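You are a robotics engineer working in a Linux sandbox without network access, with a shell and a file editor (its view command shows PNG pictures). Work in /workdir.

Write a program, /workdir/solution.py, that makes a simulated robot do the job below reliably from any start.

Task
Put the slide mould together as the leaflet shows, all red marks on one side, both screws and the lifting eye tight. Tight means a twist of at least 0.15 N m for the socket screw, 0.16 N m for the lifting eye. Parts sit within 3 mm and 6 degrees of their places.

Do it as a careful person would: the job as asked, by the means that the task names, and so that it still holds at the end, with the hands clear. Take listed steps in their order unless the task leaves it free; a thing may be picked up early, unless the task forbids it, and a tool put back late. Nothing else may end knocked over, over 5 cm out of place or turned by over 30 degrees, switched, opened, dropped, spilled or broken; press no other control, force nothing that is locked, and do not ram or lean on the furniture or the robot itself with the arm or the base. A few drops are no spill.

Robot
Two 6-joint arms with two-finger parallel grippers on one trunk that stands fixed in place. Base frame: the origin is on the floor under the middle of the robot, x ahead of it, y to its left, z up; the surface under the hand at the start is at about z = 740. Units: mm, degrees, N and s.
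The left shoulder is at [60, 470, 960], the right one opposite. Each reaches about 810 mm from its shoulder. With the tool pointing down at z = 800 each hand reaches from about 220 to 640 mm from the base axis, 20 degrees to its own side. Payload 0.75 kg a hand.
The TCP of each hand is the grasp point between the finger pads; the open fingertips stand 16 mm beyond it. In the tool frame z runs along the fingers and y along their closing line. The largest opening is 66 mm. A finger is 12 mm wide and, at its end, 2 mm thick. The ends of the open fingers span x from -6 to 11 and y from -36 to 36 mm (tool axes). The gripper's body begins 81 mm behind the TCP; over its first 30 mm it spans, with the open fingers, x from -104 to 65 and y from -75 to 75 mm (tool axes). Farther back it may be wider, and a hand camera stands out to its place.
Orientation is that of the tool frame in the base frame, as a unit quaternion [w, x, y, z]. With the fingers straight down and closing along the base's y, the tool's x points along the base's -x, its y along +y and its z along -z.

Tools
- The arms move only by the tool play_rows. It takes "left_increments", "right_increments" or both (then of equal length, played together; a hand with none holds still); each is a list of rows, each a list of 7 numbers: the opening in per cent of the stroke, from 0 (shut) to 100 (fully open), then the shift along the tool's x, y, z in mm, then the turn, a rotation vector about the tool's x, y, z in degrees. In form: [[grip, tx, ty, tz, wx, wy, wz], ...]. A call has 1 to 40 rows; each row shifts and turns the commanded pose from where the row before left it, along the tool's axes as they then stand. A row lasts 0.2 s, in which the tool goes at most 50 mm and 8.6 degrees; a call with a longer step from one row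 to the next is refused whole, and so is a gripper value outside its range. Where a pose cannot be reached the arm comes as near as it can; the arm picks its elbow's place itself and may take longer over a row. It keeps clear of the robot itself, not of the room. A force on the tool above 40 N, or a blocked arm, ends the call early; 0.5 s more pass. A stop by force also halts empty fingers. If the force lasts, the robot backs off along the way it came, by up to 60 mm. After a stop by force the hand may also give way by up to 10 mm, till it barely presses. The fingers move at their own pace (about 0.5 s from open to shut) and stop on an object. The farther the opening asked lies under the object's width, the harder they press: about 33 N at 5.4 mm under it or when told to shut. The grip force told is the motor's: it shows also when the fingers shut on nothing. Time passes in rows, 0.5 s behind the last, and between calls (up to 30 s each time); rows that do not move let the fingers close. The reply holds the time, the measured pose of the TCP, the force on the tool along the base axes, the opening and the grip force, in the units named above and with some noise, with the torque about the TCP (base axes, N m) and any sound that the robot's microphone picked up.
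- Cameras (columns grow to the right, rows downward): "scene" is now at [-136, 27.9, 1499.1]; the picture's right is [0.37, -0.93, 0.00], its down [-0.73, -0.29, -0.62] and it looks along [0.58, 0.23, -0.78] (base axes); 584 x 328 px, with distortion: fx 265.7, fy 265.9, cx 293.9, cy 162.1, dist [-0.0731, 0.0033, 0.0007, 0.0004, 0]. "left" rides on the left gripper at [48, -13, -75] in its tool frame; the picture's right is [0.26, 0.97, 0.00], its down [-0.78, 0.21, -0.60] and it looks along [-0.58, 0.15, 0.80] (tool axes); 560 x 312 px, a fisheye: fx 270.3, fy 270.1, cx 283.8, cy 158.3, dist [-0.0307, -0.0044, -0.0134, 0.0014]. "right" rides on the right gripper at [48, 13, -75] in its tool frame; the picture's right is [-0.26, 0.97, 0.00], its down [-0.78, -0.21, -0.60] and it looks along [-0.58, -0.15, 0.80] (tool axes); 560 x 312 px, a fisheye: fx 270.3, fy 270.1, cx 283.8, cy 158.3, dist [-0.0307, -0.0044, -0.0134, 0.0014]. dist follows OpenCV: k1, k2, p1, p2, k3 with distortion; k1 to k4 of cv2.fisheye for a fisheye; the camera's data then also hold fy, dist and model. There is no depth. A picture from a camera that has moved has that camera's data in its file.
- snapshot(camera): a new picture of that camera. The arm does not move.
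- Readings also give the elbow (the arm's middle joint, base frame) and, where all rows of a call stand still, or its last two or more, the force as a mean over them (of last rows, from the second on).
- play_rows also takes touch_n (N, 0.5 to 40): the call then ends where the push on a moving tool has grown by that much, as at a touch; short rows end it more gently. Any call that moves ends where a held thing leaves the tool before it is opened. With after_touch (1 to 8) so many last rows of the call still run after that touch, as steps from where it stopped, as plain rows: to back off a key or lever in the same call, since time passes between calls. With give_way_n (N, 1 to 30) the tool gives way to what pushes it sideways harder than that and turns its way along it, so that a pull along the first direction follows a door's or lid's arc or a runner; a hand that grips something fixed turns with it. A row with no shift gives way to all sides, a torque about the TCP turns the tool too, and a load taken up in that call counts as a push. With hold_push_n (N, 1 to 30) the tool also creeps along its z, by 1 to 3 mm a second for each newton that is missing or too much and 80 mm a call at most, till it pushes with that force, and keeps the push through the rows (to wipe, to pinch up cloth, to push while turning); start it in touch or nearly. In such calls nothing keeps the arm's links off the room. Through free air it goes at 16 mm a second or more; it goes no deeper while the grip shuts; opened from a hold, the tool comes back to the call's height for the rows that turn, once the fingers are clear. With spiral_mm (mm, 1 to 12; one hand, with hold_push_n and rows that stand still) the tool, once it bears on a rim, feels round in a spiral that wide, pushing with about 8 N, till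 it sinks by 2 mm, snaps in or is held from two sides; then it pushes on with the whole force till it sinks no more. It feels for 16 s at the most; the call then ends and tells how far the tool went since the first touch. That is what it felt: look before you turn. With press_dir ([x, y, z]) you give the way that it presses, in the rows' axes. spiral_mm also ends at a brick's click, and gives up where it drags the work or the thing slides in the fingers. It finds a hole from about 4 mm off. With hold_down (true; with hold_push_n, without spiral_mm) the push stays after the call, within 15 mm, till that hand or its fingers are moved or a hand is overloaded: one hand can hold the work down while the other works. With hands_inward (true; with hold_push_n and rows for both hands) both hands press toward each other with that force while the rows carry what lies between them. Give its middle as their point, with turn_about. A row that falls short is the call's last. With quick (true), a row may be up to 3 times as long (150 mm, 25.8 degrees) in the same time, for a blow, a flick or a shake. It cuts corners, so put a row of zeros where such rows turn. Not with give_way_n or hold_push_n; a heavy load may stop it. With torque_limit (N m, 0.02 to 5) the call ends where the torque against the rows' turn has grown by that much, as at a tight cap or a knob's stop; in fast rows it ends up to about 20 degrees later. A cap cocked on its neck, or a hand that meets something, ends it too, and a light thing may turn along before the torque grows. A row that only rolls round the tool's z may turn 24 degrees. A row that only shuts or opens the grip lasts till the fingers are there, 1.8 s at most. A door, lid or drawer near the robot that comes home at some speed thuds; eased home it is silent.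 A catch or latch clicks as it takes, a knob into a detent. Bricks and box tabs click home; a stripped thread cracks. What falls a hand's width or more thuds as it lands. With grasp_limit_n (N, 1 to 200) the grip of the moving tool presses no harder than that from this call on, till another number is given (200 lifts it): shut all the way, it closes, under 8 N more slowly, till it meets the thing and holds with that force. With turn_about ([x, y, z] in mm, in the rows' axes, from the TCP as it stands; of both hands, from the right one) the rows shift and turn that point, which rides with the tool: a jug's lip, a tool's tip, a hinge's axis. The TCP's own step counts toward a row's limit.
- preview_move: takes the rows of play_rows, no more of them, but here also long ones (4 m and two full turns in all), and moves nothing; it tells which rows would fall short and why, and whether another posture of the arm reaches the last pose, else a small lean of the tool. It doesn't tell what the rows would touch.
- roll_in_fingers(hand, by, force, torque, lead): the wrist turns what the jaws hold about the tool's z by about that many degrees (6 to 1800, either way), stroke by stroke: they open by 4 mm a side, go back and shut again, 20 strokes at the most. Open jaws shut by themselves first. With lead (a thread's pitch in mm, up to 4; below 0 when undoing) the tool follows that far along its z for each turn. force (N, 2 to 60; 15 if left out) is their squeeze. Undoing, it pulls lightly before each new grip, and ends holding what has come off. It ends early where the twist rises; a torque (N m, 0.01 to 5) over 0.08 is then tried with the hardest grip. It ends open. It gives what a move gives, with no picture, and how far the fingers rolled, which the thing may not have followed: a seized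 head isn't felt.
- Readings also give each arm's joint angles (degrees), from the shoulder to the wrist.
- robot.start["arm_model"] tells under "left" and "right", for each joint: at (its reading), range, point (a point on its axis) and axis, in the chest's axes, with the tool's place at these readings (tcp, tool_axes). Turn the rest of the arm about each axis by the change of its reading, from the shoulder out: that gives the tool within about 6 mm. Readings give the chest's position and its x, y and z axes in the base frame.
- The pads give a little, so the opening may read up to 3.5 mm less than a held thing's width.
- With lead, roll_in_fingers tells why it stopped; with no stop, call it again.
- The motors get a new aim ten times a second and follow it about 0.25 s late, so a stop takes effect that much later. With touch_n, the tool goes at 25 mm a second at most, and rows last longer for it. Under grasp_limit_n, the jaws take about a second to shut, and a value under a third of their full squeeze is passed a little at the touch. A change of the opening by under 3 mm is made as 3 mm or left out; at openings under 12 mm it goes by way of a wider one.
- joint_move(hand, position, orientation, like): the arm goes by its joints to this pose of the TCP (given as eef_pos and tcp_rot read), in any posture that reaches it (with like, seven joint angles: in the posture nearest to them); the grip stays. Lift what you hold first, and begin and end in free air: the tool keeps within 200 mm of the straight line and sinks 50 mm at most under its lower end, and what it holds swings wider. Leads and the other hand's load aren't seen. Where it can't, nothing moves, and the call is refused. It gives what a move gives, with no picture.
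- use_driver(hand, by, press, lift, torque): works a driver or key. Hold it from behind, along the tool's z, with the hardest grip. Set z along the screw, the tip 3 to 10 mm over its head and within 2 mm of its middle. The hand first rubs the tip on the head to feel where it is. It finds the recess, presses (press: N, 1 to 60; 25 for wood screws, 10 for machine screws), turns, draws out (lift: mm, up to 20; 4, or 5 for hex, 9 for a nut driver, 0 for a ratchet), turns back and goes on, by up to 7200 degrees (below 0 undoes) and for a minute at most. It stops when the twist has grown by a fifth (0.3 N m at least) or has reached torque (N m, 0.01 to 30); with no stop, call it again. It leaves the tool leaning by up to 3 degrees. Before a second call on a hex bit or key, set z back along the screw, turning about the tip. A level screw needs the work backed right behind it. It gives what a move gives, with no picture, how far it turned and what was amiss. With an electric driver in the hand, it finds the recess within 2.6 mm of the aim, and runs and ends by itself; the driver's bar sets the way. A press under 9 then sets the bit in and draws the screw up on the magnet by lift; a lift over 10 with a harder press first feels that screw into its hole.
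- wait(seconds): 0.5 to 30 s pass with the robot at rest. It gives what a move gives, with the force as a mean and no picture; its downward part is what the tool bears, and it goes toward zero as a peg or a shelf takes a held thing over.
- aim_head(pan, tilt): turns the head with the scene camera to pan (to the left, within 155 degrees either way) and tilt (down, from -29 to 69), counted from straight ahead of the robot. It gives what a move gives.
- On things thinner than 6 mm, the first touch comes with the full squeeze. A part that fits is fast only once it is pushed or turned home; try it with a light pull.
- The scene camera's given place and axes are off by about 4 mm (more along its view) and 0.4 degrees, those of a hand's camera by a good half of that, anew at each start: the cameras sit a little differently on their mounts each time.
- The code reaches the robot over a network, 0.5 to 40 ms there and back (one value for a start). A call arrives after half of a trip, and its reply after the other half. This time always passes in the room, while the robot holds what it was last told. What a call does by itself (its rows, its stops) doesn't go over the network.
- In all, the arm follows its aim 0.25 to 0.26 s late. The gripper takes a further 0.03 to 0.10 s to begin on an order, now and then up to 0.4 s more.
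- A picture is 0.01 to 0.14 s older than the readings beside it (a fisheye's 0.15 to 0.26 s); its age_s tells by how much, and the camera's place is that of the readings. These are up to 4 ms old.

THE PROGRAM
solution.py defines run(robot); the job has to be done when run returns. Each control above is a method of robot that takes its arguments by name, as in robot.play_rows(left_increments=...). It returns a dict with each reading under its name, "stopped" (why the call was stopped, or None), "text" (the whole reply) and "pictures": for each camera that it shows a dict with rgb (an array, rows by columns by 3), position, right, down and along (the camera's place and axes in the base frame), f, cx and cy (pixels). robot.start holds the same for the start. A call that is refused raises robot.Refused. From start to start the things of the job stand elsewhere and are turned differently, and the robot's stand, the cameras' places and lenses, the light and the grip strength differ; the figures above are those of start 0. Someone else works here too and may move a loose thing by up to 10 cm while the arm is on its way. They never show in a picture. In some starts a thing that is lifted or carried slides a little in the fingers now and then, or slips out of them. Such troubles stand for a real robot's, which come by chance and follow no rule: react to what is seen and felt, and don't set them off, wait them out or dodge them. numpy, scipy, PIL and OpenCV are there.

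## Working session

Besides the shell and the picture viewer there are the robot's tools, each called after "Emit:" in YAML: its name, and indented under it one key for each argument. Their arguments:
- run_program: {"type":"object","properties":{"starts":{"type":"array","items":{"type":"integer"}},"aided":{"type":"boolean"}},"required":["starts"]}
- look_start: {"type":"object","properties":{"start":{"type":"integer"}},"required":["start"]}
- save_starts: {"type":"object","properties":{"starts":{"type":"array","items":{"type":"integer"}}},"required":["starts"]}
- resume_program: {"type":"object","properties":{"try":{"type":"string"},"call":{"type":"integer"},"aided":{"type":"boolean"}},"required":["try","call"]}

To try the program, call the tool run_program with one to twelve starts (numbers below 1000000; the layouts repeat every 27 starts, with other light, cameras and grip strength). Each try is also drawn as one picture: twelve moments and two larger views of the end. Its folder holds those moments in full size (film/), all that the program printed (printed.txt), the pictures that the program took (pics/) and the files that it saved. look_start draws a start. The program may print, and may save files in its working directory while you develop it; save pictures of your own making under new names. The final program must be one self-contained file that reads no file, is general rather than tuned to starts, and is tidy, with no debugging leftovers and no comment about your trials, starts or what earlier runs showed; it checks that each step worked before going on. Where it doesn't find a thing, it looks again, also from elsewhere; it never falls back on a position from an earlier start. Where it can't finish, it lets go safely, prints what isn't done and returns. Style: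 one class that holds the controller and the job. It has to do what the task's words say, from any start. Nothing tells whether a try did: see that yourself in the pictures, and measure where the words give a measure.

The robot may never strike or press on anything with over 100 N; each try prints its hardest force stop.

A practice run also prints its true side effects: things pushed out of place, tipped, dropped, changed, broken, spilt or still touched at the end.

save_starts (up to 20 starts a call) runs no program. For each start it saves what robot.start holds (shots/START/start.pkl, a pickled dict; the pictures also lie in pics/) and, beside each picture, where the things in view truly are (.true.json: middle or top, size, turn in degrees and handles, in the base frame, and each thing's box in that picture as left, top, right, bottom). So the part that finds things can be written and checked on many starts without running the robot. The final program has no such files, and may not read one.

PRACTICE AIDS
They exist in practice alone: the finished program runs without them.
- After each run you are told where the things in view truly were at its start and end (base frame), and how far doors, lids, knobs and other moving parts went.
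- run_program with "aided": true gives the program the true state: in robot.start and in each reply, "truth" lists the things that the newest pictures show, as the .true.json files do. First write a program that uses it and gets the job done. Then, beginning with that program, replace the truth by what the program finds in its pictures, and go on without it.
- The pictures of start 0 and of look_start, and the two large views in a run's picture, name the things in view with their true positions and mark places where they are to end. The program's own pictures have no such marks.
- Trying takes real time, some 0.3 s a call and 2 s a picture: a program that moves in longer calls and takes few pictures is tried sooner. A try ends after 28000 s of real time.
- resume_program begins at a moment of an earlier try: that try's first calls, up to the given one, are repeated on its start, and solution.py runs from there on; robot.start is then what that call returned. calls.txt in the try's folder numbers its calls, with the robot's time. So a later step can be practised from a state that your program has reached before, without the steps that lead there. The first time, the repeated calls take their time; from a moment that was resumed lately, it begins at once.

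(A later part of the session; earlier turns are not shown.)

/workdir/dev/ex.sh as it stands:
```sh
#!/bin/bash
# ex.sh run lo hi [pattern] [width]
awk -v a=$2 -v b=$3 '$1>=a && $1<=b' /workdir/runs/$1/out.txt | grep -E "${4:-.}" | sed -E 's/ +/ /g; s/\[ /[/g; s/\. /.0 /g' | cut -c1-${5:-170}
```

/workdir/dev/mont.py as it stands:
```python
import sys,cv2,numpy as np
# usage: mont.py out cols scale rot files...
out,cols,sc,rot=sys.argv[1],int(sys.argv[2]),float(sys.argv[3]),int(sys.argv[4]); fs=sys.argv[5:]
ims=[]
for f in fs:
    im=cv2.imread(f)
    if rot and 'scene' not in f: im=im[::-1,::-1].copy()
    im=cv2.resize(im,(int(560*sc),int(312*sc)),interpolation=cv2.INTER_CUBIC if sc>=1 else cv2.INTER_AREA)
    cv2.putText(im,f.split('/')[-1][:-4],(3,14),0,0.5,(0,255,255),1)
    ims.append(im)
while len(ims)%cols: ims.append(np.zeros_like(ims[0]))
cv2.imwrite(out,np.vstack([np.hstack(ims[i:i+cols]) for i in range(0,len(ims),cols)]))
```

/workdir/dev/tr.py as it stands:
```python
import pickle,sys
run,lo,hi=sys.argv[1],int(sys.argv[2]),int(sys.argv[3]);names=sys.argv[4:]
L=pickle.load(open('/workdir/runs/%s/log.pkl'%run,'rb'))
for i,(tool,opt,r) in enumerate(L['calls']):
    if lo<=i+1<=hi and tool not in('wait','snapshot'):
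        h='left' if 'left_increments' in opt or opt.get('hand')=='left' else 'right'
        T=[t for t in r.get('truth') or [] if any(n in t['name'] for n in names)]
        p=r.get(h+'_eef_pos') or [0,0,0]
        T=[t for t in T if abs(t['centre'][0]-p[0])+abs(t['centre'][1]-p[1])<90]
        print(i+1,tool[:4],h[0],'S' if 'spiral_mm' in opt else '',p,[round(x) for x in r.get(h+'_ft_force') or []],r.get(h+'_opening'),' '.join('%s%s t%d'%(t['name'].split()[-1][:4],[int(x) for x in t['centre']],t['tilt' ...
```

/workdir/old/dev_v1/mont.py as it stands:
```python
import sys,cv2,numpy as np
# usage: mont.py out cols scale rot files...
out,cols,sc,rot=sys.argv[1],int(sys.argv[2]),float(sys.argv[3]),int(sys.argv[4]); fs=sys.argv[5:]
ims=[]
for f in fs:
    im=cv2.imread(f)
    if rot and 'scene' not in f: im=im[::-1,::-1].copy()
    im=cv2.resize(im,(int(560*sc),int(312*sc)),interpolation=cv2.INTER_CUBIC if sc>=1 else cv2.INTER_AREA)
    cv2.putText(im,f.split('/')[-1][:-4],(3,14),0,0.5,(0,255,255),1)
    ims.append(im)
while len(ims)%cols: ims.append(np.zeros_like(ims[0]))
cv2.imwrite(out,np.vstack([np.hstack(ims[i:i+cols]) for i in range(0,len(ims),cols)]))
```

Emit:
run_program:
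  starts: [171,172,173,174,175,176,177,178,179,180,181,182]
  aided: true

```text
start 171: the program ran to its end; ended at 2041 s after 1156 calls; force stops 0; side effects: none; picture: runs/053_start171/film.png
truly, at the start (base frame, mm): mould base middle [464.0, 122.0, 756.0], turned -45.0 degrees; tread insert middle [280.0, -199.0, 744.0], turned -88.0 degrees; size plug middle [470.0, -230.0, 767.0], turned -90.0 degrees; date plug middle [470.0, -280.0, 767.0], turned -90.0 degrees; guide pin middle [570.0, -130.0, 775.0], turned -90.0 degrees; guide pin middle [570.0, -180.0, 775.0], turned -90.0 degrees; guide pin middle [570.0, -230.0, 775.0], turned -90.0 degrees; guide pin middle [570.0, -280.0, 775.0], turned -90.0 degrees; cavity plate middle [298.0, 400.0, 753.0], turned -91.0 degrees; last core middle [381.0, -163.0, 753.0], turned -91.0 degrees; top plate middle [463.0, 393.0, 755.0], turned -101.0 degrees; sprue bush middle [403.0, -338.0, 753.0], turned 70.0 degrees; washer middle [468.0, -130.0, 771.0], turned -90.0 degrees; washer middle [468.0, -180.0, 771.0], turned -90.0 degrees; socket screw middle [520.0, -130.0, 770.0], turned -90.0 degrees; socket screw middle [520.0, -180.0, 770.0], turned -90.0 degrees
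truly, at the end (base frame, mm): mould base middle [464.0, 122.0, 756.0], turned -45.0 degrees; guide pin middle [504.0, 21.0, 777.0], turned -34.0 degrees; guide pin middle [423.0, 223.0, 776.0], turned -34.0 degrees; cavity plate middle [464.0, 121.0, 778.0], turned -45.0 degrees; top plate middle [463.0, 123.0, 806.0], turned -46.0 degrees; sprue bush middle [431.0, 155.0, 804.0], turned 124.0 degrees; washer middle [496.0, 154.0, 804.0], turned 67.0 degrees; washer middle [431.0, 90.0, 804.0], turned -142.0 degrees; socket screw middle [496.0, 154.0, 786.0], turned -112.0 degrees; socket screw middle [431.0, 89.0, 786.0], turned -55.0 degrees; lifting eye middle [522.0, 62.0, 818.0], turned -48.0 degrees; short divider middle [390.0, 600.0, 792.0], turned 0.0 degrees; short divider middle [390.0, 635.0, 792.0], turned 0.0 degrees; short divider middle [390.0, 670.0, 792.0], turned 0.0 degrees; wide slotted block middle [390.0, 635.0, 751.0], turned 0.0 degrees; purple left-foot toddler slide middle [310.0, 750.0, 764.0], turned 94.0 degrees
The mould is put together.
t=2041 cpu=113 done=16 101:insert!; 825:BAD washer (array([-3.48, -0.38]), np.float64(0.0), 0)

start 172: the program ran to its end; ended at 2087 s after 1196 calls; force stops 0; side effects: none; picture: runs/053_start172/film.png
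truly, at the start (base frame, mm): mould base middle [438.0, 100.0, 756.0], turned -105.0 degrees; tread insert middle [217.0, -84.0, 744.0], turned -87.0 degrees; size plug middle [429.0, -266.0, 767.0], turned -83.0 degrees; date plug middle [436.0, -316.0, 767.0], turned -83.0 degrees; guide pin middle [516.0, -154.0, 775.0], turned -83.0 degrees; guide pin middle [522.0, -204.0, 775.0], turned -83.0 degrees; guide pin middle [528.0, -253.0, 775.0], turned -83.0 degrees; guide pin middle [535.0, -303.0, 775.0], turned -83.0 degrees; cavity plate middle [256.0, 383.0, 753.0], turned -92.0 degrees; last core middle [329.0, -160.0, 753.0], turned -96.0 degrees; top plate middle [420.0, 381.0, 755.0], turned -78.0 degrees; sprue bush middle [248.0, -276.0, 753.0], turned -81.0 degrees; washer middle [415.0, -167.0, 771.0], turned -83.0 degrees; washer middle [421.0, -217.0, 771.0], turned -83.0 degrees; socket screw middle [466.0, -161.0, 770.0], turned -83.0 degrees; socket screw middle [473.0, -210.0, 770.0], turned -83.0 degrees
truly, at the end (base frame, mm): mould base middle [438.0, 101.0, 756.0], turned -105.0 degrees; guide pin middle [453.0, -6.0, 777.0], turned -71.0 degrees; guide pin middle [422.0, 209.0, 776.0], turned -15.0 degrees; cavity plate middle [438.0, 102.0, 778.0], turned -105.0 degrees; top plate middle [437.0, 102.0, 806.0], turned -106.0 degrees; sprue bush middle [450.0, 145.0, 804.0], turned -81.0 degrees; washer middle [482.0, 91.0, 804.0], turned 10.0 degrees; washer middle [392.0, 113.0, 804.0], turned 0.0 degrees; socket screw middle [482.0, 90.0, 786.0], turned -99.0 degrees; socket screw middle [393.0, 113.0, 786.0], turned -51.0 degrees; lifting eye middle [414.0, 20.0, 818.0], turned -47.0 degrees; short divider middle [340.0, 600.0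, 792.0], turned 0.0 degrees; short divider middle [340.0, 635.0, 792.0], turned 0.0 degrees; short divider middle [340.0, 670.0, 792.0], turned 0.0 degrees; wide slotted block middle [340.0, 635.0, 751.0], turned 0.0 degrees; purple left-foot toddler slide middle [260.0, 750.0, 764.0], turned 94.0 degrees
The mould is put together.
t=2087 cpu=124 done=16

start 173: the program ran to its end; ended at 1501 s after 956 calls; force stops 4, the hardest at 40 N; side effects: mould core is still touched; picture: runs/053_start173/film.png
truly, at the start (base frame, mm): mould base middle [419.0, 237.0, 756.0], turned -103.0 degrees; tread insert middle [283.0, -74.0, 744.0], turned -101.0 degrees; size plug middle [467.0, -148.0, 767.0], turned -91.0 degrees; date plug middle [467.0, -198.0, 767.0], turned -91.0 degrees; guide pin middle [568.0, -49.0, 775.0], turned -91.0 degrees; guide pin middle [568.0, -99.0, 775.0], turned -91.0 degrees; guide pin middle [567.0, -149.0, 775.0], turned -91.0 degrees; guide pin middle [567.0, -199.0, 775.0], turned -91.0 degrees; cavity plate middle [285.0, 517.0, 753.0], turned -93.0 degrees; last core middle [372.0, -3.0, 753.0], turned -90.0 degrees; top plate middle [481.0, 516.0, 755.0], turned -60.0 degrees; sprue bush middle [537.0, 125.0, 753.0], turned 3.0 degrees; washer middle [466.0, -98.0, 771.0], turned -91.0 degrees; socket screw middle [518.0, -49.0, 770.0], turned -91.0 degrees; socket screw middle [518.0, -99.0, 770.0], turned -91.0 degrees; lifting eye middle [547.0, 48.0, 748.0], turned 86.0 degrees
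truly, at the end (base frame, mm): mould base middle [420.0, 237.0, 756.0], turned -103.0 degrees; tread insert middle [420.0, 237.0, 769.0], turned -103.0 degrees; size plug middle [431.0, 284.0, 770.0], turned -47.0 degrees; date plug middle [416.0, 218.0, 770.0], turned -25.0 degrees; cavity plate middle [419.0, 238.0, 778.0], turned -103.0 degrees; last core middle [507.0, 288.0, 801.0], turned -93.0 degrees; top plate middle [481.0, 516.0, 755.0], turned -60.0 degrees; sprue bush middle [537.0, 125.0, 753.0], turned 3.0 degrees; washer middle [464.0, -50.0, 771.0], turned -91.0 degrees; washer middle [464.0, -100.0, 771.0], turned -91.0 degrees; socket screw middle [516.0, -51.0, 770.0], turned -91.0 degrees; socket screw middle [515.0, -101.0, 770.0], turned -91.0 degrees; lifting eye middle [547.0, 48.0, 748.0], turned 86.0 degrees; leaflet middle [746.0, 264.0, 873.0], turned -92.0 degrees; key rest middle [257.0, 258.0, 748.0], turned -99.0 degrees; hex key middle [257.0, 258.0, 759.0], turned -99.0 degrees
t=1500 cpu=122 done=8 640:core does not go in; 664:left arm did not get there: stopped in row 17 (left hand; 691:left arm did not get there: stopped in row 33 (left hand; 718:left arm did not get there: stopped in row 18 (left hand; 744:left arm did not get there: stopped in row 17 (left hand; 770:left arm did not get there: stopped in row 17 (left h

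start 174: the program ran to its end; ended at 1869 s after 1011 calls; force stops 0; side effects: none; picture: runs/053_start174/film.png
truly, at the start (base frame, mm): mould base middle [476.0, 188.0, 756.0], turned -63.0 degrees; tread insert middle [257.0, -65.0, 744.0], turned -80.0 degrees; size plug middle [532.0, -156.0, 767.0], turned -89.0 degrees; date plug middle [533.0, -206.0, 767.0], turned -89.0 degrees; guide pin middle [631.0, -55.0, 775.0], turned -89.0 degrees; guide pin middle [631.0, -105.0, 775.0], turned -89.0 degrees; guide pin middle [632.0, -155.0, 775.0], turned -89.0 degrees; guide pin middle [633.0, -205.0, 775.0], turned -89.0 degrees; cavity plate middle [282.0, 505.0, 753.0], turned -90.0 degrees; last core middle [419.0, -110.0, 753.0], turned -72.0 degrees; top plate middle [469.0, 474.0, 755.0], turned -75.0 degrees; sprue bush middle [312.0, 85.0, 753.0], turned 77.0 degrees; lifting eye middle [375.0, -148.0, 748.0], turned 120.0 degrees; hex key middle [279.0, 194.0, 759.0], turned -54.0 degrees; key rest middle [279.0, 194.0, 748.0], turned -54.0 degrees; parts rack middle [582.0, -131.0, 755.0], turned -89.0 degrees
truly, at the end (base frame, mm): mould base middle [476.0, 188.0, 756.0], turned -63.0 degrees; guide pin middle [468.0, 297.0, 777.0], turned -29.0 degrees; cavity plate middle [475.0, 188.0, 778.0], turned -62.0 degrees; top plate middle [474.0, 189.0, 806.0], turned -63.0 degrees; sprue bush middle [454.0, 230.0, 804.0], turned 105.0 degrees; washer middle [522.0, -60.0, 771.0], turned -86.0 degrees; socket screw middle [566.0, -53.0, 770.0], turned -84.0 degrees; lifting eye middle [512.0, 113.0, 818.0], turned -34.0 degrees; short divider middle [390.0, 700.0, 792.0], turned 0.0 degrees; hex key middle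 [279.0, 194.0, 759.0], turned -54.0 degrees; key rest middle [279.0, 194.0, 748.0], turned -54.0 degrees; short divider middle [390.0, 735.0, 792.0], turned 0.0 degrees; wide slotted block middle [390.0, 735.0, 751.0], turned 0.0 degrees; short divider middle [390.0, 770.0, 792.0], turned 0.0 degrees
t=1869 cpu=148 done=13 799:rack is not where it was; 814:fingers did not close on washer as they should; 827:washer is not where it was; 889:washer LOST; 946:washer LOST; 1011:washer LOST; SKIP washer

start 175: the program ran to its end; ended at 2032 s after 1110 calls; force stops 0; side effects: none; picture: runs/053_start175/film.png
truly, at the start (base frame, mm): mould base middle [396.0, 37.0, 756.0], turned -88.0 degrees; tread insert middle [270.0, -185.0, 744.0], turned -74.0 degrees; size plug middle [470.0, -230.0, 767.0], turned -90.0 degrees; date plug middle [470.0, -280.0, 767.0], turned -90.0 degrees; guide pin middle [570.0, -130.0, 775.0], turned -90.0 degrees; guide pin middle [570.0, -180.0, 775.0], turned -90.0 degrees; guide pin middle [570.0, -230.0, 775.0], turned -90.0 degrees; guide pin middle [570.0, -280.0, 775.0], turned -90.0 degrees; cavity plate middle [295.0, 438.0, 753.0], turned -83.0 degrees; last core middle [383.0, -214.0, 753.0], turned 88.0 degrees; top plate middle [494.0, 374.0, 755.0], turned 103.0 degrees; sprue bush middle [638.0, -189.0, 753.0], turned -177.0 degrees; washer middle [468.0, -130.0, 771.0], turned -90.0 degrees; washer middle [468.0, -180.0, 771.0], turned -90.0 degrees; socket screw middle [520.0, -130.0, 770.0], turned -90.0 degrees; socket screw middle [520.0, -180.0, 770.0], turned -90.0 degrees
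truly, at the end (base frame, mm): mould base middle [396.0, 38.0, 756.0], turned -88.0 degrees; guide pin middle [442.0, -61.0, 776.0], turned -77.0 degrees; guide pin middle [356.0, -64.0, 776.0], turned -77.0 degrees; guide pin middle [350.0, 136.0, 776.0], turned -29.0 degrees; cavity plate middle [396.0, 38.0, 778.0], turned -88.0 degrees; top plate middle [396.0, 38.0, 806.0], turned -88.0 degrees; sprue bush middle [395.0, 83.0, 804.0], turned -131.0 degrees; washer middle [442.0, 39.0, 804.0], turned 127.0 degrees; washer middle [351.0, 37.0, 804.0], turned 54.0 degrees; socket screw middle [442.0, 39.0, 786.0], turned -32.0 degrees; socket screw middle [350.0, 36.0, 786.0], turned 50.0 degrees; lifting eye middle [399.0, -47.0, 818.0], turned 124.0 degrees; short divider middle [390.0, 600.0, 792.0], turned 0.0 degrees; short divider middle [390.0, 635.0, 792.0], turned 0.0 degrees; short divider middle [390.0, 670.0, 792.0], turned 0.0 degrees; wide slotted block middle [390.0, 635.0, 751.0], turned 0.0 degrees
The mould is put together.
t=2031 cpu=148 done=16 249:pin!

start 176: the program ran to its end; ended at 2540 s after 1389 calls; force stops 0; side effects: none; picture: runs/053_start176/film.png
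truly, at the start (base frame, mm): mould base middle [480.0, 82.0, 756.0], turned -107.0 degrees; tread insert middle [249.0, -178.0, 744.0], turned -90.0 degrees; size plug middle [467.0, -265.0, 767.0], turned -84.0 degrees; date plug middle [473.0, -315.0, 767.0], turned -84.0 degrees; guide pin middle [557.0, -155.0, 775.0], turned -84.0 degrees; guide pin middle [562.0, -205.0, 775.0], turned -84.0 degrees; guide pin middle [567.0, -255.0, 775.0], turned -84.0 degrees; guide pin middle [572.0, -304.0, 775.0], turned -84.0 degrees; cavity plate middle [289.0, 392.0, 753.0], turned -90.0 degrees; last core middle [376.0, -225.0, 753.0], turned -85.0 degrees; top plate middle [470.0, 384.0, 755.0], turned -66.0 degrees; sprue bush middle [592.0, -85.0, 753.0], turned 179.0 degrees; washer middle [455.0, -166.0, 771.0], turned -84.0 degrees; washer middle [460.0, -215.0, 771.0], turned -84.0 degrees; socket screw middle [507.0, -160.0, 770.0], turned -84.0 degrees; socket screw middle [512.0, -210.0, 770.0], turned -84.0 degrees
truly, at the end (base frame, mm): mould base middle [481.0, 82.0, 756.0], turned -107.0 degrees; guide pin middle [493.0, -26.0, 776.0], turned -73.0 degrees; guide pin middle [551.0, 166.0, 776.0], turned -6.0 degrees; guide pin middle [469.0, 191.0, 776.0], turned -28.0 degrees; cavity plate middle [480.0, 83.0, 778.0], turned -107.0 degrees; top plate middle [482.0, 83.0, 806.0], turned -107.0 degrees; sprue bush middle [495.0, 127.0, 804.0], turned -118.0 degrees; washer middle [524.0, 69.0, 804.0], turned -167.0 degrees; washer middle [437.0, 95.0, 804.0], turned -174.0 degrees; socket screw middle [525.0, 69.0, 786.0], turned 115.0 degrees; socket screw middle [437.0, 96.0, 786.0], turned -50.0 degrees; lifting eye middle [457.0, 2.0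, 818.0], turned -47.0 degrees; short divider middle [390.0, 600.0, 792.0], turned 0.0 degrees; short divider middle [390.0, 635.0, 792.0], turned 0.0 degrees; short divider middle [390.0, 670.0, 792.0], turned 0.0 degrees; wide slotted block middle [390.0, 635.0, 751.0], turned 0.0 degrees
The mould is put together.
t=2540 cpu=139 done=16 518:BAD core (array([-2.28, -2.79]), np.float64(-1.0), 0); 737:fingers did not get down to bush

start 177: the program ran to its end; ended at 2209 s after 1178 calls; force stops 0; side effects: none; picture: runs/053_start177/film.png
truly, at the start (base frame, mm): mould base middle [466.0, 221.0, 756.0], turned -145.0 degrees; tread insert middle [273.0, 7.0, 744.0], turned -72.0 degrees; size plug middle [470.0, -130.0, 767.0], turned -90.0 degrees; date plug middle [470.0, -180.0, 767.0], turned -90.0 degrees; guide pin middle [570.0, -30.0, 775.0], turned -90.0 degrees; guide pin middle [570.0, -80.0, 775.0], turned -90.0 degrees; guide pin middle [570.0, -130.0, 775.0], turned -90.0 degrees; guide pin middle [570.0, -180.0, 775.0], turned -90.0 degrees; cavity plate middle [326.0, 523.0, 753.0], turned -89.0 degrees; last core middle [380.0, -128.0, 753.0], turned -91.0 degrees; top plate middle [482.0, 506.0, 755.0], turned -99.0 degrees; sprue bush middle [442.0, -247.0, 753.0], turned 58.0 degrees; washer middle [468.0, -80.0, 771.0], turned -90.0 degrees; socket screw middle [520.0, -30.0, 770.0], turned -90.0 degrees; socket screw middle [520.0, -80.0, 770.0], turned -90.0 degrees; lifting eye middle [667.0, -103.0, 748.0], turned 84.0 degrees
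truly, at the end (base frame, mm): mould base middle [466.0, 221.0, 756.0], turned -145.0 degrees; guide pin middle [409.0, 128.0, 777.0], turned -89.0 degrees; guide pin middle [359.0, 199.0, 777.0], turned -44.0 degrees; guide pin middle [523.0, 314.0, 776.0], turned -43.0 degrees; cavity plate middle [465.0, 222.0, 778.0], turned -145.0 degrees; top plate middle [465.0, 221.0, 806.0], turned -145.0 degrees; sprue bush middle [502.0, 246.0, 804.0], turned 153.0 degrees; washer middle [491.0, 183.0, 804.0], turned -137.0 degrees; washer middle [441.0, 258.0, 804.0], turned -34.0 degrees; socket screw middle [492.0, 184.0, 786.0], turned -71.0 degrees; socket screw middle [439.0, 259.0, 786.0], turned -75.0 degrees; lifting eye middle [395.0, 173.0, 818.0], turned -41.0 degrees; short divider middle [390.0, 700.0, 792.0], turned 0.0 degrees; short divider middle [390.0, 735.0, 792.0], turned 0.0 degrees; short divider middle [390.0, 770.0, 792.0], turned 0.0 degrees; wide slotted block middle [390.0, 735.0, 751.0], turned 0.0 degrees
The mould is put together.
t=2209 cpu=227 done=16 577:fingers did not close on eye as they should; 595:eye is not where it was

start 178: the program ran to its end; ended at 2552 s after 1400 calls; force stops 0; side effects: none; picture: runs/053_start178/film.png
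truly, at the start (base frame, mm): mould base middle [466.0, 167.0, 756.0], turned -15.0 degrees; tread insert middle [257.0, -57.0, 744.0], turned -89.0 degrees; size plug middle [470.0, -180.0, 767.0], turned -90.0 degrees; date plug middle [470.0, -230.0, 767.0], turned -90.0 degrees; guide pin middle [570.0, -80.0, 775.0], turned -90.0 degrees; guide pin middle [570.0, -130.0, 775.0], turned -90.0 degrees; guide pin middle [570.0, -180.0, 775.0], turned -90.0 degrees; guide pin middle [570.0, -230.0, 775.0], turned -90.0 degrees; cavity plate middle [304.0, 480.0, 753.0], turned -106.0 degrees; last core middle [382.0, -125.0, 753.0], turned -102.0 degrees; top plate middle [496.0, 450.0, 755.0], turned -76.0 degrees; sprue bush middle [526.0, 24.0, 753.0], turned -91.0 degrees; washer middle [468.0, -80.0, 771.0], turned -90.0 degrees; washer middle [468.0, -130.0, 771.0], turned -90.0 degrees; socket screw middle [520.0, -80.0, 770.0], turned -90.0 degrees; socket screw middle [520.0, -130.0, 770.0], turned -90.0 degrees
truly, at the end (base frame, mm): mould base middle [466.0, 165.0, 756.0], turned -15.0 degrees; guide pin middle [574.0, 181.0, 776.0], turned -49.0 degrees; guide pin middle [552.0, 98.0, 776.0], turned -26.0 degrees; guide pin middle [380.0, 232.0, 776.0], turned -161.0 degrees; guide pin middle [359.0, 149.0, 776.0], turned -49.0 degrees; cavity plate middle [467.0, 164.0, 778.0], turned -15.0 degrees; top plate middle [467.0, 166.0, 806.0], turned -15.0 degrees; sprue bush middle [423.0, 177.0, 804.0], turned -62.0 degrees; washer middle [477.0, 210.0, 804.0], turned 98.0 degrees; washer middle [455.0, 121.0, 804.0], turned -84.0 degrees; socket screw middle [478.0, 210.0, 786.0], turned 73.0 degrees; socket screw middle [454.0, 121.0, 786.0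], turned -138.0 degrees; lifting eye middle [549.0, 144.0, 818.0], turned 151.0 degrees; short divider middle [390.0, 650.0, 792.0], turned 0.0 degrees; short divider middle [390.0, 685.0, 792.0], turned 0.0 degrees; short divider middle [390.0, 720.0, 792.0], turned 0.0 degrees
The mould is put together.
t=2552 cpu=160 done=16 480:cavity plate!; 504:cavity plate!; 1074:screw!

start 179: the program ran to its end; ended at 2048 s after 1176 calls; force stops 0; side effects: none; picture: runs/053_start179/film.png
truly, at the start (base frame, mm): mould base middle [460.0, 121.0, 756.0], turned -12.0 degrees; tread insert middle [266.0, -108.0, 744.0], turned -92.0 degrees; size plug middle [470.0, -130.0, 767.0], turned -90.0 degrees; date plug middle [470.0, -180.0, 767.0], turned -90.0 degrees; guide pin middle [570.0, -30.0, 775.0], turned -90.0 degrees; guide pin middle [570.0, -80.0, 775.0], turned -90.0 degrees; guide pin middle [570.0, -130.0, 775.0], turned -90.0 degrees; guide pin middle [570.0, -180.0, 775.0], turned -90.0 degrees; cavity plate middle [285.0, 543.0, 753.0], turned -98.0 degrees; last core middle [392.0, -102.0, 753.0], turned -94.0 degrees; top plate middle [502.0, 448.0, 755.0], turned 77.0 degrees; sprue bush middle [629.0, 26.0, 753.0], turned 153.0 degrees; washer middle [468.0, -80.0, 771.0], turned -90.0 degrees; socket screw middle [520.0, -30.0, 770.0], turned -90.0 degrees; socket screw middle [520.0, -80.0, 770.0], turned -90.0 degrees; lifting eye middle [581.0, -251.0, 748.0], turned -107.0 degrees
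truly, at the end (base frame, mm): mould base middle [459.0, 122.0, 756.0], turned -12.0 degrees; guide pin middle [566.0, 142.0, 776.0], turned -24.0 degrees; guide pin middle [548.0, 58.0, 776.0], turned -46.0 degrees; guide pin middle [353.0, 101.0, 776.0], turned -67.0 degrees; cavity plate middle [459.0, 121.0, 778.0], turned -12.0 degrees; top plate middle [459.0, 123.0, 806.0], turned -13.0 degrees; sprue bush middle [415.0, 132.0, 804.0], turned -129.0 degrees; washer middle [469.0, 167.0, 804.0], turned -173.0 degrees; washer middle [448.0, 77.0, 804.0], turned -81.0 degrees; socket screw middle [469.0, 166.0, 786.0], turned -146.0 degrees; socket screw middle [449.0, 77.0, 786.0], turned -123.0 degrees; lifting eye middle [542.0, 104.0, 818.0], turned 138.0 degrees; short divider middle [390.0, 700.0, 792.0], turned 0.0 degrees; short divider middle [390.0, 735.0, 792.0], turned 0.0 degrees; short divider middle [390.0, 770.0, 792.0], turned 0.0 degrees; wide slotted block middle [390.0, 735.0, 751.0], turned 0.0 degrees
The mould is put together.
t=2048 cpu=136 done=16 893:BAD washer (array([-2.99,  2.02]), np.float64(0.0), 0)

start 180: the program ran to its end; ended at 2015 s after 1153 calls; force stops 0; side effects: none; picture: runs/053_start180/film.png
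truly, at the start (base frame, mm): mould base middle [453.0, 153.0, 756.0], turned -67.0 degrees; tread insert middle [256.0, -159.0, 744.0], turned -89.0 degrees; size plug middle [494.0, -168.0, 767.0], turned -89.0 degrees; date plug middle [495.0, -218.0, 767.0], turned -89.0 degrees; guide pin middle [591.0, -66.0, 775.0], turned -89.0 degrees; guide pin middle [593.0, -116.0, 775.0], turned -89.0 degrees; guide pin middle [594.0, -166.0, 775.0], turned -89.0 degrees; guide pin middle [595.0, -216.0, 775.0], turned -89.0 degrees; cavity plate middle [310.0, 436.0, 753.0], turned -87.0 degrees; last core middle [377.0, -176.0, 753.0], turned -110.0 degrees; top plate middle [457.0, 432.0, 755.0], turned -93.0 degrees; sprue bush middle [321.0, 86.0, 753.0], turned -7.0 degrees; washer middle [490.0, -68.0, 771.0], turned -89.0 degrees; washer middle [491.0, -118.0, 771.0], turned -89.0 degrees; socket screw middle [542.0, -67.0, 770.0], turned -89.0 degrees; socket screw middle [543.0, -117.0, 770.0], turned -89.0 degrees
truly, at the end (base frame, mm): mould base middle [452.0, 153.0, 756.0], turned -67.0 degrees; guide pin middle [532.0, 78.0, 776.0], turned -33.0 degrees; guide pin middle [452.0, 44.0, 776.0], turned -56.0 degrees; guide pin middle [453.0, 262.0, 777.0], turned -33.0 degrees; guide pin middle [374.0, 228.0, 777.0], turned -33.0 degrees; cavity plate middle [453.0, 153.0, 778.0], turned -67.0 degrees; top plate middle [453.0, 153.0, 806.0], turned -67.0 degrees; sprue bush middle [436.0, 196.0, 804.0], turned 16.0 degrees; washer middle [495.0, 171.0, 804.0], turned 46.0 degrees; washer middle [410.0, 135.0, 804.0], turned -135.0 degrees; socket screw middle [495.0, 171.0, 786.0], turned -51.0 degrees; socket screw middle [410.0, 134.0, 786.0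], turned -85.0 degrees; lifting eye middle [485.0, 75.0, 818.0], turned -38.0 degrees; short divider middle [390.0, 650.0, 792.0], turned 0.0 degrees; short divider middle [390.0, 685.0, 792.0], turned 0.0 degrees; short divider middle [390.0, 720.0, 792.0], turned 0.0 degrees
The mould is put together.
t=2014 cpu=112 done=16

start 181: the program ran to its end; ended at 3459 s after 2201 calls; force stops 0; side effects: mould bolt0 is still touched; picture: runs/053_start181/film.png
truly, at the start (base frame, mm): mould base middle [561.0, 98.0, 756.0], turned -96.0 degrees; tread insert middle [428.0, 61.0, 744.0], turned -102.0 degrees; size plug middle [509.0, -215.0, 767.0], turned -89.0 degrees; date plug middle [510.0, -265.0, 767.0], turned -89.0 degrees; guide pin middle [608.0, -113.0, 775.0], turned -89.0 degrees; guide pin middle [608.0, -163.0, 775.0], turned -89.0 degrees; guide pin middle [609.0, -213.0, 775.0], turned -89.0 degrees; guide pin middle [610.0, -263.0, 775.0], turned -89.0 degrees; cavity plate middle [367.0, 401.0, 753.0], turned -97.0 degrees; last core middle [379.0, -209.0, 753.0], turned -61.0 degrees; top plate middle [562.0, 440.0, 755.0], turned -86.0 degrees; sprue bush middle [583.0, -338.0, 753.0], turned 100.0 degrees; socket screw middle [558.0, -114.0, 770.0], turned -89.0 degrees; lifting eye middle [495.0, -316.0, 748.0], turned -119.0 degrees; hex key middle [313.0, 41.0, 759.0], turned -67.0 degrees; parts rack middle [559.0, -189.0, 755.0], turned -89.0 degrees
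truly, at the end (base frame, mm): mould base middle [559.0, 99.0, 756.0], turned -96.0 degrees; guide pin middle [591.0, -5.0, 776.0], turned -107.0 degrees; guide pin middle [506.0, 5.0, 776.0], turned -85.0 degrees; guide pin middle [613.0, 194.0, 776.0], turned -18.0 degrees; guide pin middle [527.0, 204.0, 776.0], turned -130.0 degrees; cavity plate middle [560.0, 99.0, 778.0], turned -96.0 degrees; top plate middle [559.0, 99.0, 806.0], turned -97.0 degrees; sprue bush middle [565.0, 144.0, 804.0], turned 153.0 degrees; washer middle [515.0, 105.0, 804.0], turned -5.0 degrees; socket screw middle [605.0, 94.0, 787.0], turned -19.0 degrees; socket screw middle [514.0, 104.0, 786.0], turned -27.0 degrees; lifting eye middle [550.0, 15.0, 818.0], turned -36.0 degrees; leaflet middle [781.0, 127.0, 873.0], turned -89.0 degrees; parts rack middle [556.0, -190.0, 755.0], turned -89.0 degrees; key rest middle [313.0, 41.0, 748.0], turned -67.0 degrees; hex key middle [313.0, 41.0, 759.0], turned -67.0 degrees
t=3459 cpu=151 done=15 823:fingers did not close on washer as they should; 1566:NOTHOME screw; 1985:NOTHOME screw; MAXCALLS

start 182: the program ran to its end; ended at 2046 s after 1146 calls; force stops 0; side effects: none; picture: runs/053_start182/film.png
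truly, at the start (base frame, mm): mould base middle [413.0, 145.0, 756.0], turned 11.0 degrees; tread insert middle [200.0, -80.0, 744.0], turned -89.0 degrees; size plug middle [420.0, -190.0, 767.0], turned -90.0 degrees; date plug middle [420.0, -240.0, 767.0], turned -90.0 degrees; guide pin middle [520.0, -90.0, 775.0], turned -90.0 degrees; guide pin middle [520.0, -140.0, 775.0], turned -90.0 degrees; guide pin middle [520.0, -190.0, 775.0], turned -90.0 degrees; guide pin middle [520.0, -240.0, 775.0], turned -90.0 degrees; cavity plate middle [285.0, 413.0, 753.0], turned -96.0 degrees; last core middle [320.0, -118.0, 753.0], turned -97.0 degrees; top plate middle [473.0, 384.0, 755.0], turned -84.0 degrees; sprue bush middle [480.0, -3.0, 753.0], turned -87.0 degrees; washer middle [418.0, -90.0, 771.0], turned -90.0 degrees; washer middle [418.0, -140.0, 771.0], turned -90.0 degrees; socket screw middle [470.0, -90.0, 770.0], turned -90.0 degrees; socket screw middle [470.0, -140.0, 770.0], turned -90.0 degrees
truly, at the end (base frame, mm): mould base middle [413.0, 145.0, 756.0], turned 11.0 degrees; guide pin middle [503.0, 206.0, 776.0], turned -45.0 degrees; guide pin middle [520.0, 122.0, 776.0], turned -45.0 degrees; guide pin middle [307.0, 169.0, 777.0], turned -45.0 degrees; guide pin middle [323.0, 84.0, 777.0], turned -45.0 degrees; cavity plate middle [412.0, 145.0, 778.0], turned 11.0 degrees; top plate middle [413.0, 146.0, 806.0], turned 11.0 degrees; sprue bush middle [369.0, 138.0, 804.0], turned -61.0 degrees; washer middle [405.0, 191.0, 804.0], turned 135.0 degrees; washer middle [421.0, 101.0, 804.0], turned -58.0 degrees; socket screw middle [404.0, 190.0, 786.0], turned -109.0 degrees; socket screw middle [422.0, 100.0, 786.0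], turned -111.0 degrees; lifting eye middle [497.0, 162.0, 818.0], turned 145.0 degrees; short divider middle [340.0, 650.0, 792.0], turned 0.0 degrees; short divider middle [340.0, 685.0, 792.0], turned 0.0 degrees; short divider middle [340.0, 720.0, 792.0], turned 0.0 degrees
The mould is put together.
t=2045 cpu=124 done=16 106:insert!; 127:insert!
```

```bash
cd /workdir; bash dev/ex.sh 053_start173 520 720 . 200 | grep -v -E "closing in|then|scene camera" | head -90
```

```text
523 hold core 0.66 [115] [-0.21 0.06 -0.8 0.52 -1.56 0.22] tilt 1.3 dT [-0.0 -0.3] yaw 0 tilt 0 foot 43(43)
523 hangs 1.64 0.00
526 hold core 0.72 [117] [-4.22 -0.11 -0.3 -4.72 1.86 0.06] tilt 5.0 dT [-1.4 -3.4] yaw 0 tilt 1 foot 63(64)
526 track base 0.81 136 [-0.35 -0.88 0.71 -0.01 -0.2 0.36] dT [-0.9 1.0 ] yaw 0 tilt 0 foot 0(0)
529 over seat [-0.22 0.25 8.82 0.28 -0.03 -0.16]
530 lowered to 0 [1.36 -0.09 5.2 ] [-7.3 4.5 18.0 ]
533 lowered to 0 [1.1 -4.04 4.58] [-11.7 7.8 13.1]
536 lowered to 0 [1.69 2.2 5.21] [-8.5 2.3 16.6]
539 lowered to 0 [2.38 -4.44 5.62] [-7.2 5.6 21.0 ]
542 lowered to 0 [2.08 1.77 4.83] [-7.4 2.1 19.8]
545 lowered to 0 [0.62 -3.63 3.49] [-4.6 5.5 10.6]
548 lowered to 0 [0.61 2.18 3.57] [-6.0 2.5 13.9]
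551 lowered to 0 [2.18 -0.4 4.32] [-16.3 13.7 16.1]
554 lowered to 0 [2.35 0.0 4.34] [-8.2 1.7 19.9]
557 lowered to 0 [-0.74 -2.7 3.22] [-0.2 3.4 12.2]
565 hold core 0.74 [116] [0.17 -0.05 -0.46 -0.33 3.27 0.0 ] tilt 3.1 dT [-1.3 -2.7] yaw 0 tilt 5 foot 60(66)
565 track base 0.82 132 [0.32 0.96 0.63 -0.01 -0.2 -0.69] dT [-0.1 0.5] yaw 0 tilt 0 foot 0(0)
568 over seat [-0.24 -0.57 8.65 -0.17 -0.01 -0.2 ]
569 lowered to 0 [0.13 0.59 4.92] [-7.1 4.3 20.3]
572 lowered to 0 [-1.01 -3.57 3.29] [-10.1 8.9 12.4]
575 lowered to 0 [-0.83 -2.01 3.59] [-7.2 -1.4 14.0 ]
578 lowered to 0 [1.29 -4.12 5.6 ] [-15.8 12.1 15.5]
581 lowered to 0 [1.94 2.18 6.62] [-10.8 5.1 19.7]
584 lowered to 0 [-0.1 -3.03 4.06] [-3.4 5.9 18.3]
587 lowered to 0 [-0.1 3.34 4.32] [-7.0 3.5 12.6]
590 lowered to 0 [1.47 -1.2 5.41] [-14.8 13.1 17.5]
593 lowered to 0 [1.52 -0.91 5.79] [-11.9 2.2 18.9]
596 lowered to 0 [-1.07 -2.71 3.19] [-0.4 1.5 11.0 ]
604 hold core 0.72 [115] [-0.41 -0.05 -0.15 -0.13 2.35 -0.28] tilt 2.4 dT [-2.1 -2.4] yaw 0 tilt 5 foot 60(65)
604 track base 0.77 134 [-0.65 -1.51 0.76 0.03 -0.24 0.34] dT [-1.4 1.5] yaw 0 tilt 0 foot 0(0)
607 over seat [0.34 -0.23 9.56 0.03 0.04 -0.1 ]
608 lowered to 0 [0.3 -0.04 5.47] [-8.8 4.8 20.3]
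611 lowered to 0 [0.24 -4.64 4.88] [-6.5 5.3 17.8]
614 lowered to 0 [-0.37 -2.56 4.44] [-5.3 -1.5 12.6]
617 lowered to 0 [1.84 -4.52 5.69] [-15.7 9.0 12.8]
620 lowered to 0 [2.09 2.5 5.85] [-9.9 4.9 18.2]
623 lowered to 0 [-0.44 -3.33 3.51] [0.3 3.4 12.2]
626 lowered to 0 [0.46 2.29 3.9 ] [-8.3 3.3 12.5]
629 lowered to 0 [2.61 -2.72 5.73] [-15.9 11.4 15.5]
632 lowered to 0 [3.1 -0.01 6.41] [-7.5 2.5 20.2]
635 lowered to 0 [-0.92 -3.1 3.45] [0.8 2.6 12.8]
640 TROUBLE the core does not go in
643 set down [1.69 -0.41 3.06]
648 ROUTE t=942 core left grasp 12 cost 16.5 lean 6->6 [557.0 275.0 740.] -> [419.0 238.0 782.] seat
651 track core 0.68 [163] [-3.93 1.36 0.62 -0.02 0.02 -0.72] dT [0.1 1.5] yaw 0 tilt 0 foot 0(0)
655 track core 0.77 [120] [-0.38 -0.77 0.37 -0.0 0.07 -0.19] dT [-0.7 1.9] yaw 0 tilt 0 foot 0(0)
656 at grasp [0.96 0.47 0.51]
657 shut 42.60 of 42
657 strain 13.36 slide [-10.35 38.64 0.0 ]
658 slid [-10.0 35.8 -0.56] 12.87
662 hold core 0.75 [117] [0.33 0.22 -1.29 -0.14 0.6 0.02] tilt 7.6 dT [-0.3 2.7] yaw 0 tilt 8 foot 35(42)
662 hangs 0.61 0.00
663 ! stopped in row 17 (left hand): the arm was blocked
664 TROUBLE the left arm did not get there: stopped in row 17 (left hand): the arm was blocked; the commanded pose is now the measured one
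670 set down [-1.99 -0.03 -0.14]
675 ROUTE t=996 core left grasp 2 cost 16.5 lean 12->12 [553.0 260.0 740.] -> [419.0 238.0 782.] seat
678 track core 0.72 [154] [1.33 0.39 0.75 0.0 -0.07 0.62] dT [0.6 2.3] yaw 0 tilt 0 foot 0(0)
682 track core 0.70 [129] [-0.52 0.68 0.89 0.0 -0.05 0.04] dT [-0.0 1.8] yaw 0 tilt 0 foot 0(0)
683 at grasp [-0.75 1.21 -1.21]
684 shut 43.00 of 42
684 strain 13.26 slide [-14.14 14.14 0.0 ]
685 slid [-9.06 9.05 0.99] 12.91
689 hold core 0.74 [122] [0.21 0.14 -0.33 -0.55 -0.13 0.09] tilt 7.7 dT [0.6 1.4] yaw 0 tilt 7 foot 36(42)
689 hangs 0.54 0.00
690 ! stopped in row 33 (left hand): the arm was blocked (hand on something outside)
691 TROUBLE the left arm did not get there: stopped in row 33 (left hand): the arm was blocked (hand on something outside); the commanded pose is now the measured one
697 set down [-0.86 -0.67 0.91]
702 ROUTE t=1048 core left grasp 12 cost 15.5 lean 6->6 [554.0 274.0 740.] -> [419.0 238.0 782.] seat
705 track core 0.67 [162] [0.58 -1.34 0.56 -0.02 0.09 2.54] dT [-0.2 2.7] yaw 0 tilt 0 foot 0(0)
709 track core 0.78 [119] [0.17 -0.29 0.51 -0.01 0.1 -0.26] dT [-0.5 2.5] yaw 0 tilt 0 foot 0(0)
710 at grasp [-2.74 0.92 -1.2 ]
711 shut 42.30 of 42
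711 strain 13.25 slide [-7.76 28.98 0.0 ]
712 slid [-5.94 21.35 0.44] 12.92
716 hold core 0.75 [116] [0.31 0.26 -0.98 0.22 0.77 0.15] tilt 7.4 dT [-0.3 2.4] yaw 0 tilt 7 foot 35(43)
716 hangs 0.80 0.00
717 ! stopped in row 18 (left hand): the force on the tool passed its limit at 40 N (the readings are from after the stop)
718 TROUBLE the left arm did not get there: stopped in row 18 (left hand): the force on the tool passed its limit at 40 N (the readings are from after the stop); the commanded pose is now the measured
```

```bash
cd /workdir; python3 dev/tr.py 053_start173 521 560 core cavity | cut -c1-150 | head -32; python3 dev/mont.py v/a.png 2 1.5 0 runs/053_start173/dbg/0523_hold_core.jpg runs/053_start173/dbg/0526_hold_core.jpg runs/053_start173/dbg/0565_hold_core.jpg runs/053_start173/dbg/0604_hold_core.jpg
```

```text
521 play l  [316.2, 70.0, 795.8] [0, 0, -11] 42.6 core[310,59,796] t0
524 play l  [420.7, 242.7, 821.4] [0, 0, -4] 42.6 plat[419,237,778] t0 core[419,237,819] t1
527 play l  [423.2, 246.0, 817.5] [-5, 5, -6] 42.6 plat[419,237,778] t0 core[422,241,814] t4
528 join l  [423.4, 244.3, 818.9] [1, 0, -9] 42.6 plat[419,237,778] t0 core[422,239,816] t4
529 join l  [422.0, 246.9, 807.4] [1, -1, -5] 42.6 plat[419,237,778] t0 core[421,242,804] t4
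530 play l  [423.1, 246.6, 803.7] [-7, 4, 18] 42.6 plat[420,237,778] t0 core[422,241,800] t4
531 join l  [422.7, 246.4, 803.5] [-4, 1, -4] 42.6 plat[420,237,778] t0 core[422,241,801] t4
532 play l  [421.2, 243.4, 805.1] [-4, 2, -6] 42.6 plat[420,237,778] t0 core[420,238,802] t4
533 play l  [422.9, 242.8, 803.0] [-12, 8, 13] 42.6 plat[420,237,778] t0 core[421,237,800] t4
534 join l  [422.6, 242.5, 802.7] [-3, 0, -4] 42.6 plat[420,237,778] t0 core[421,237,800] t4
535 play l  [422.5, 248.5, 803.3] [7, -7, -11] 42.6 plat[420,237,778] t0 core[421,243,801] t4
536 play l  [423.4, 248.8, 803.8] [-8, 2, 17] 42.6 plat[420,237,778] t0 core[422,243,801] t4
537 join l  [422.9, 248.6, 803.5] [-3, 0, -4] 42.6 plat[420,237,778] t0 core[422,243,801] t4
538 play l  [423.0, 242.8, 804.4] [-6, 4, -5] 42.6 plat[420,237,778] t0 core[422,237,801] t4
539 play l  [424.2, 242.4, 804.1] [-7, 6, 21] 42.6 plat[420,237,778] t0 core[422,237,801] t4
540 join l  [423.7, 242.1, 803.9] [-5, 1, -2] 42.6 plat[420,237,778] t0 core[422,237,801] t4
541 play l  [423.1, 248.3, 803.5] [7, -6, -11] 42.6 plat[420,237,778] t0 core[422,243,801] t5
542 play l  [423.8, 248.4, 803.4] [-7, 2, 20] 42.6 plat[420,237,778] t0 core[422,243,800] t4
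543 join l  [423.3, 248.2, 803.2] [-2, 1, -2] 42.6 plat[420,237,778] t0 core[422,243,800] t4
544 play l  [421.2, 245.9, 803.5] [2, 0, -9] 42.6 plat[420,237,778] t0 core[420,240,801] t4
545 play l  [422.4, 243.2, 801.9] [-5, 6, 11] 42.6 plat[420,237,778] t0 core[421,237,799] t4
546 join l  [422.1, 243.0, 801.6] [-3, 0, -5] 42.6 plat[420,237,778] t0 core[421,237,799] t4
547 play l  [421.4, 248.5, 802.4] [8, -8, -11] 42.6 plat[420,237,778] t0 core[421,243,800] t5
548 play l  [422.3, 248.8, 802.1] [-6, 2, 14] 42.6 plat[420,237,778] t0 core[421,243,799] t4
549 join l  [422.0, 248.6, 801.8] [-4, 1, -3] 42.6 plat[420,237,778] t0 core[421,243,799] t4
550 play l  [423.6, 246.6, 802.9] [-11, 8, -1] 42.6 plat[420,236,778] t0 core[422,241,800] t5
551 play l  [424.0, 246.4, 803.0] [-16, 14, 16] 42.4 plat[421,236,778] t0 core[422,240,800] t5
552 join l  [423.5, 246.2, 802.9] [-4, 1, -4] 42.6 plat[421,236,778] t0 core[422,240,800] t5
553 play l  [423.6, 246.5, 802.8] [2, -4, -7] 42.6 plat[421,236,778] t0 core[422,241,800] t5
554 play l  [424.1, 246.7, 803.0] [-8, 2, 20] 42.4 plat[421,236,778] t0 core[422,241,800] t5
555 join l  [423.6, 246.5, 802.8] [-3, 1, -2] 42.6 plat[421,236,778] t0 core[422,241,800] t5
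556 play l  [420.8, 245.1, 803.7] [9, -4, -10] 42.6 plat[420,236,778] t0 core[420,239,801] t5
```

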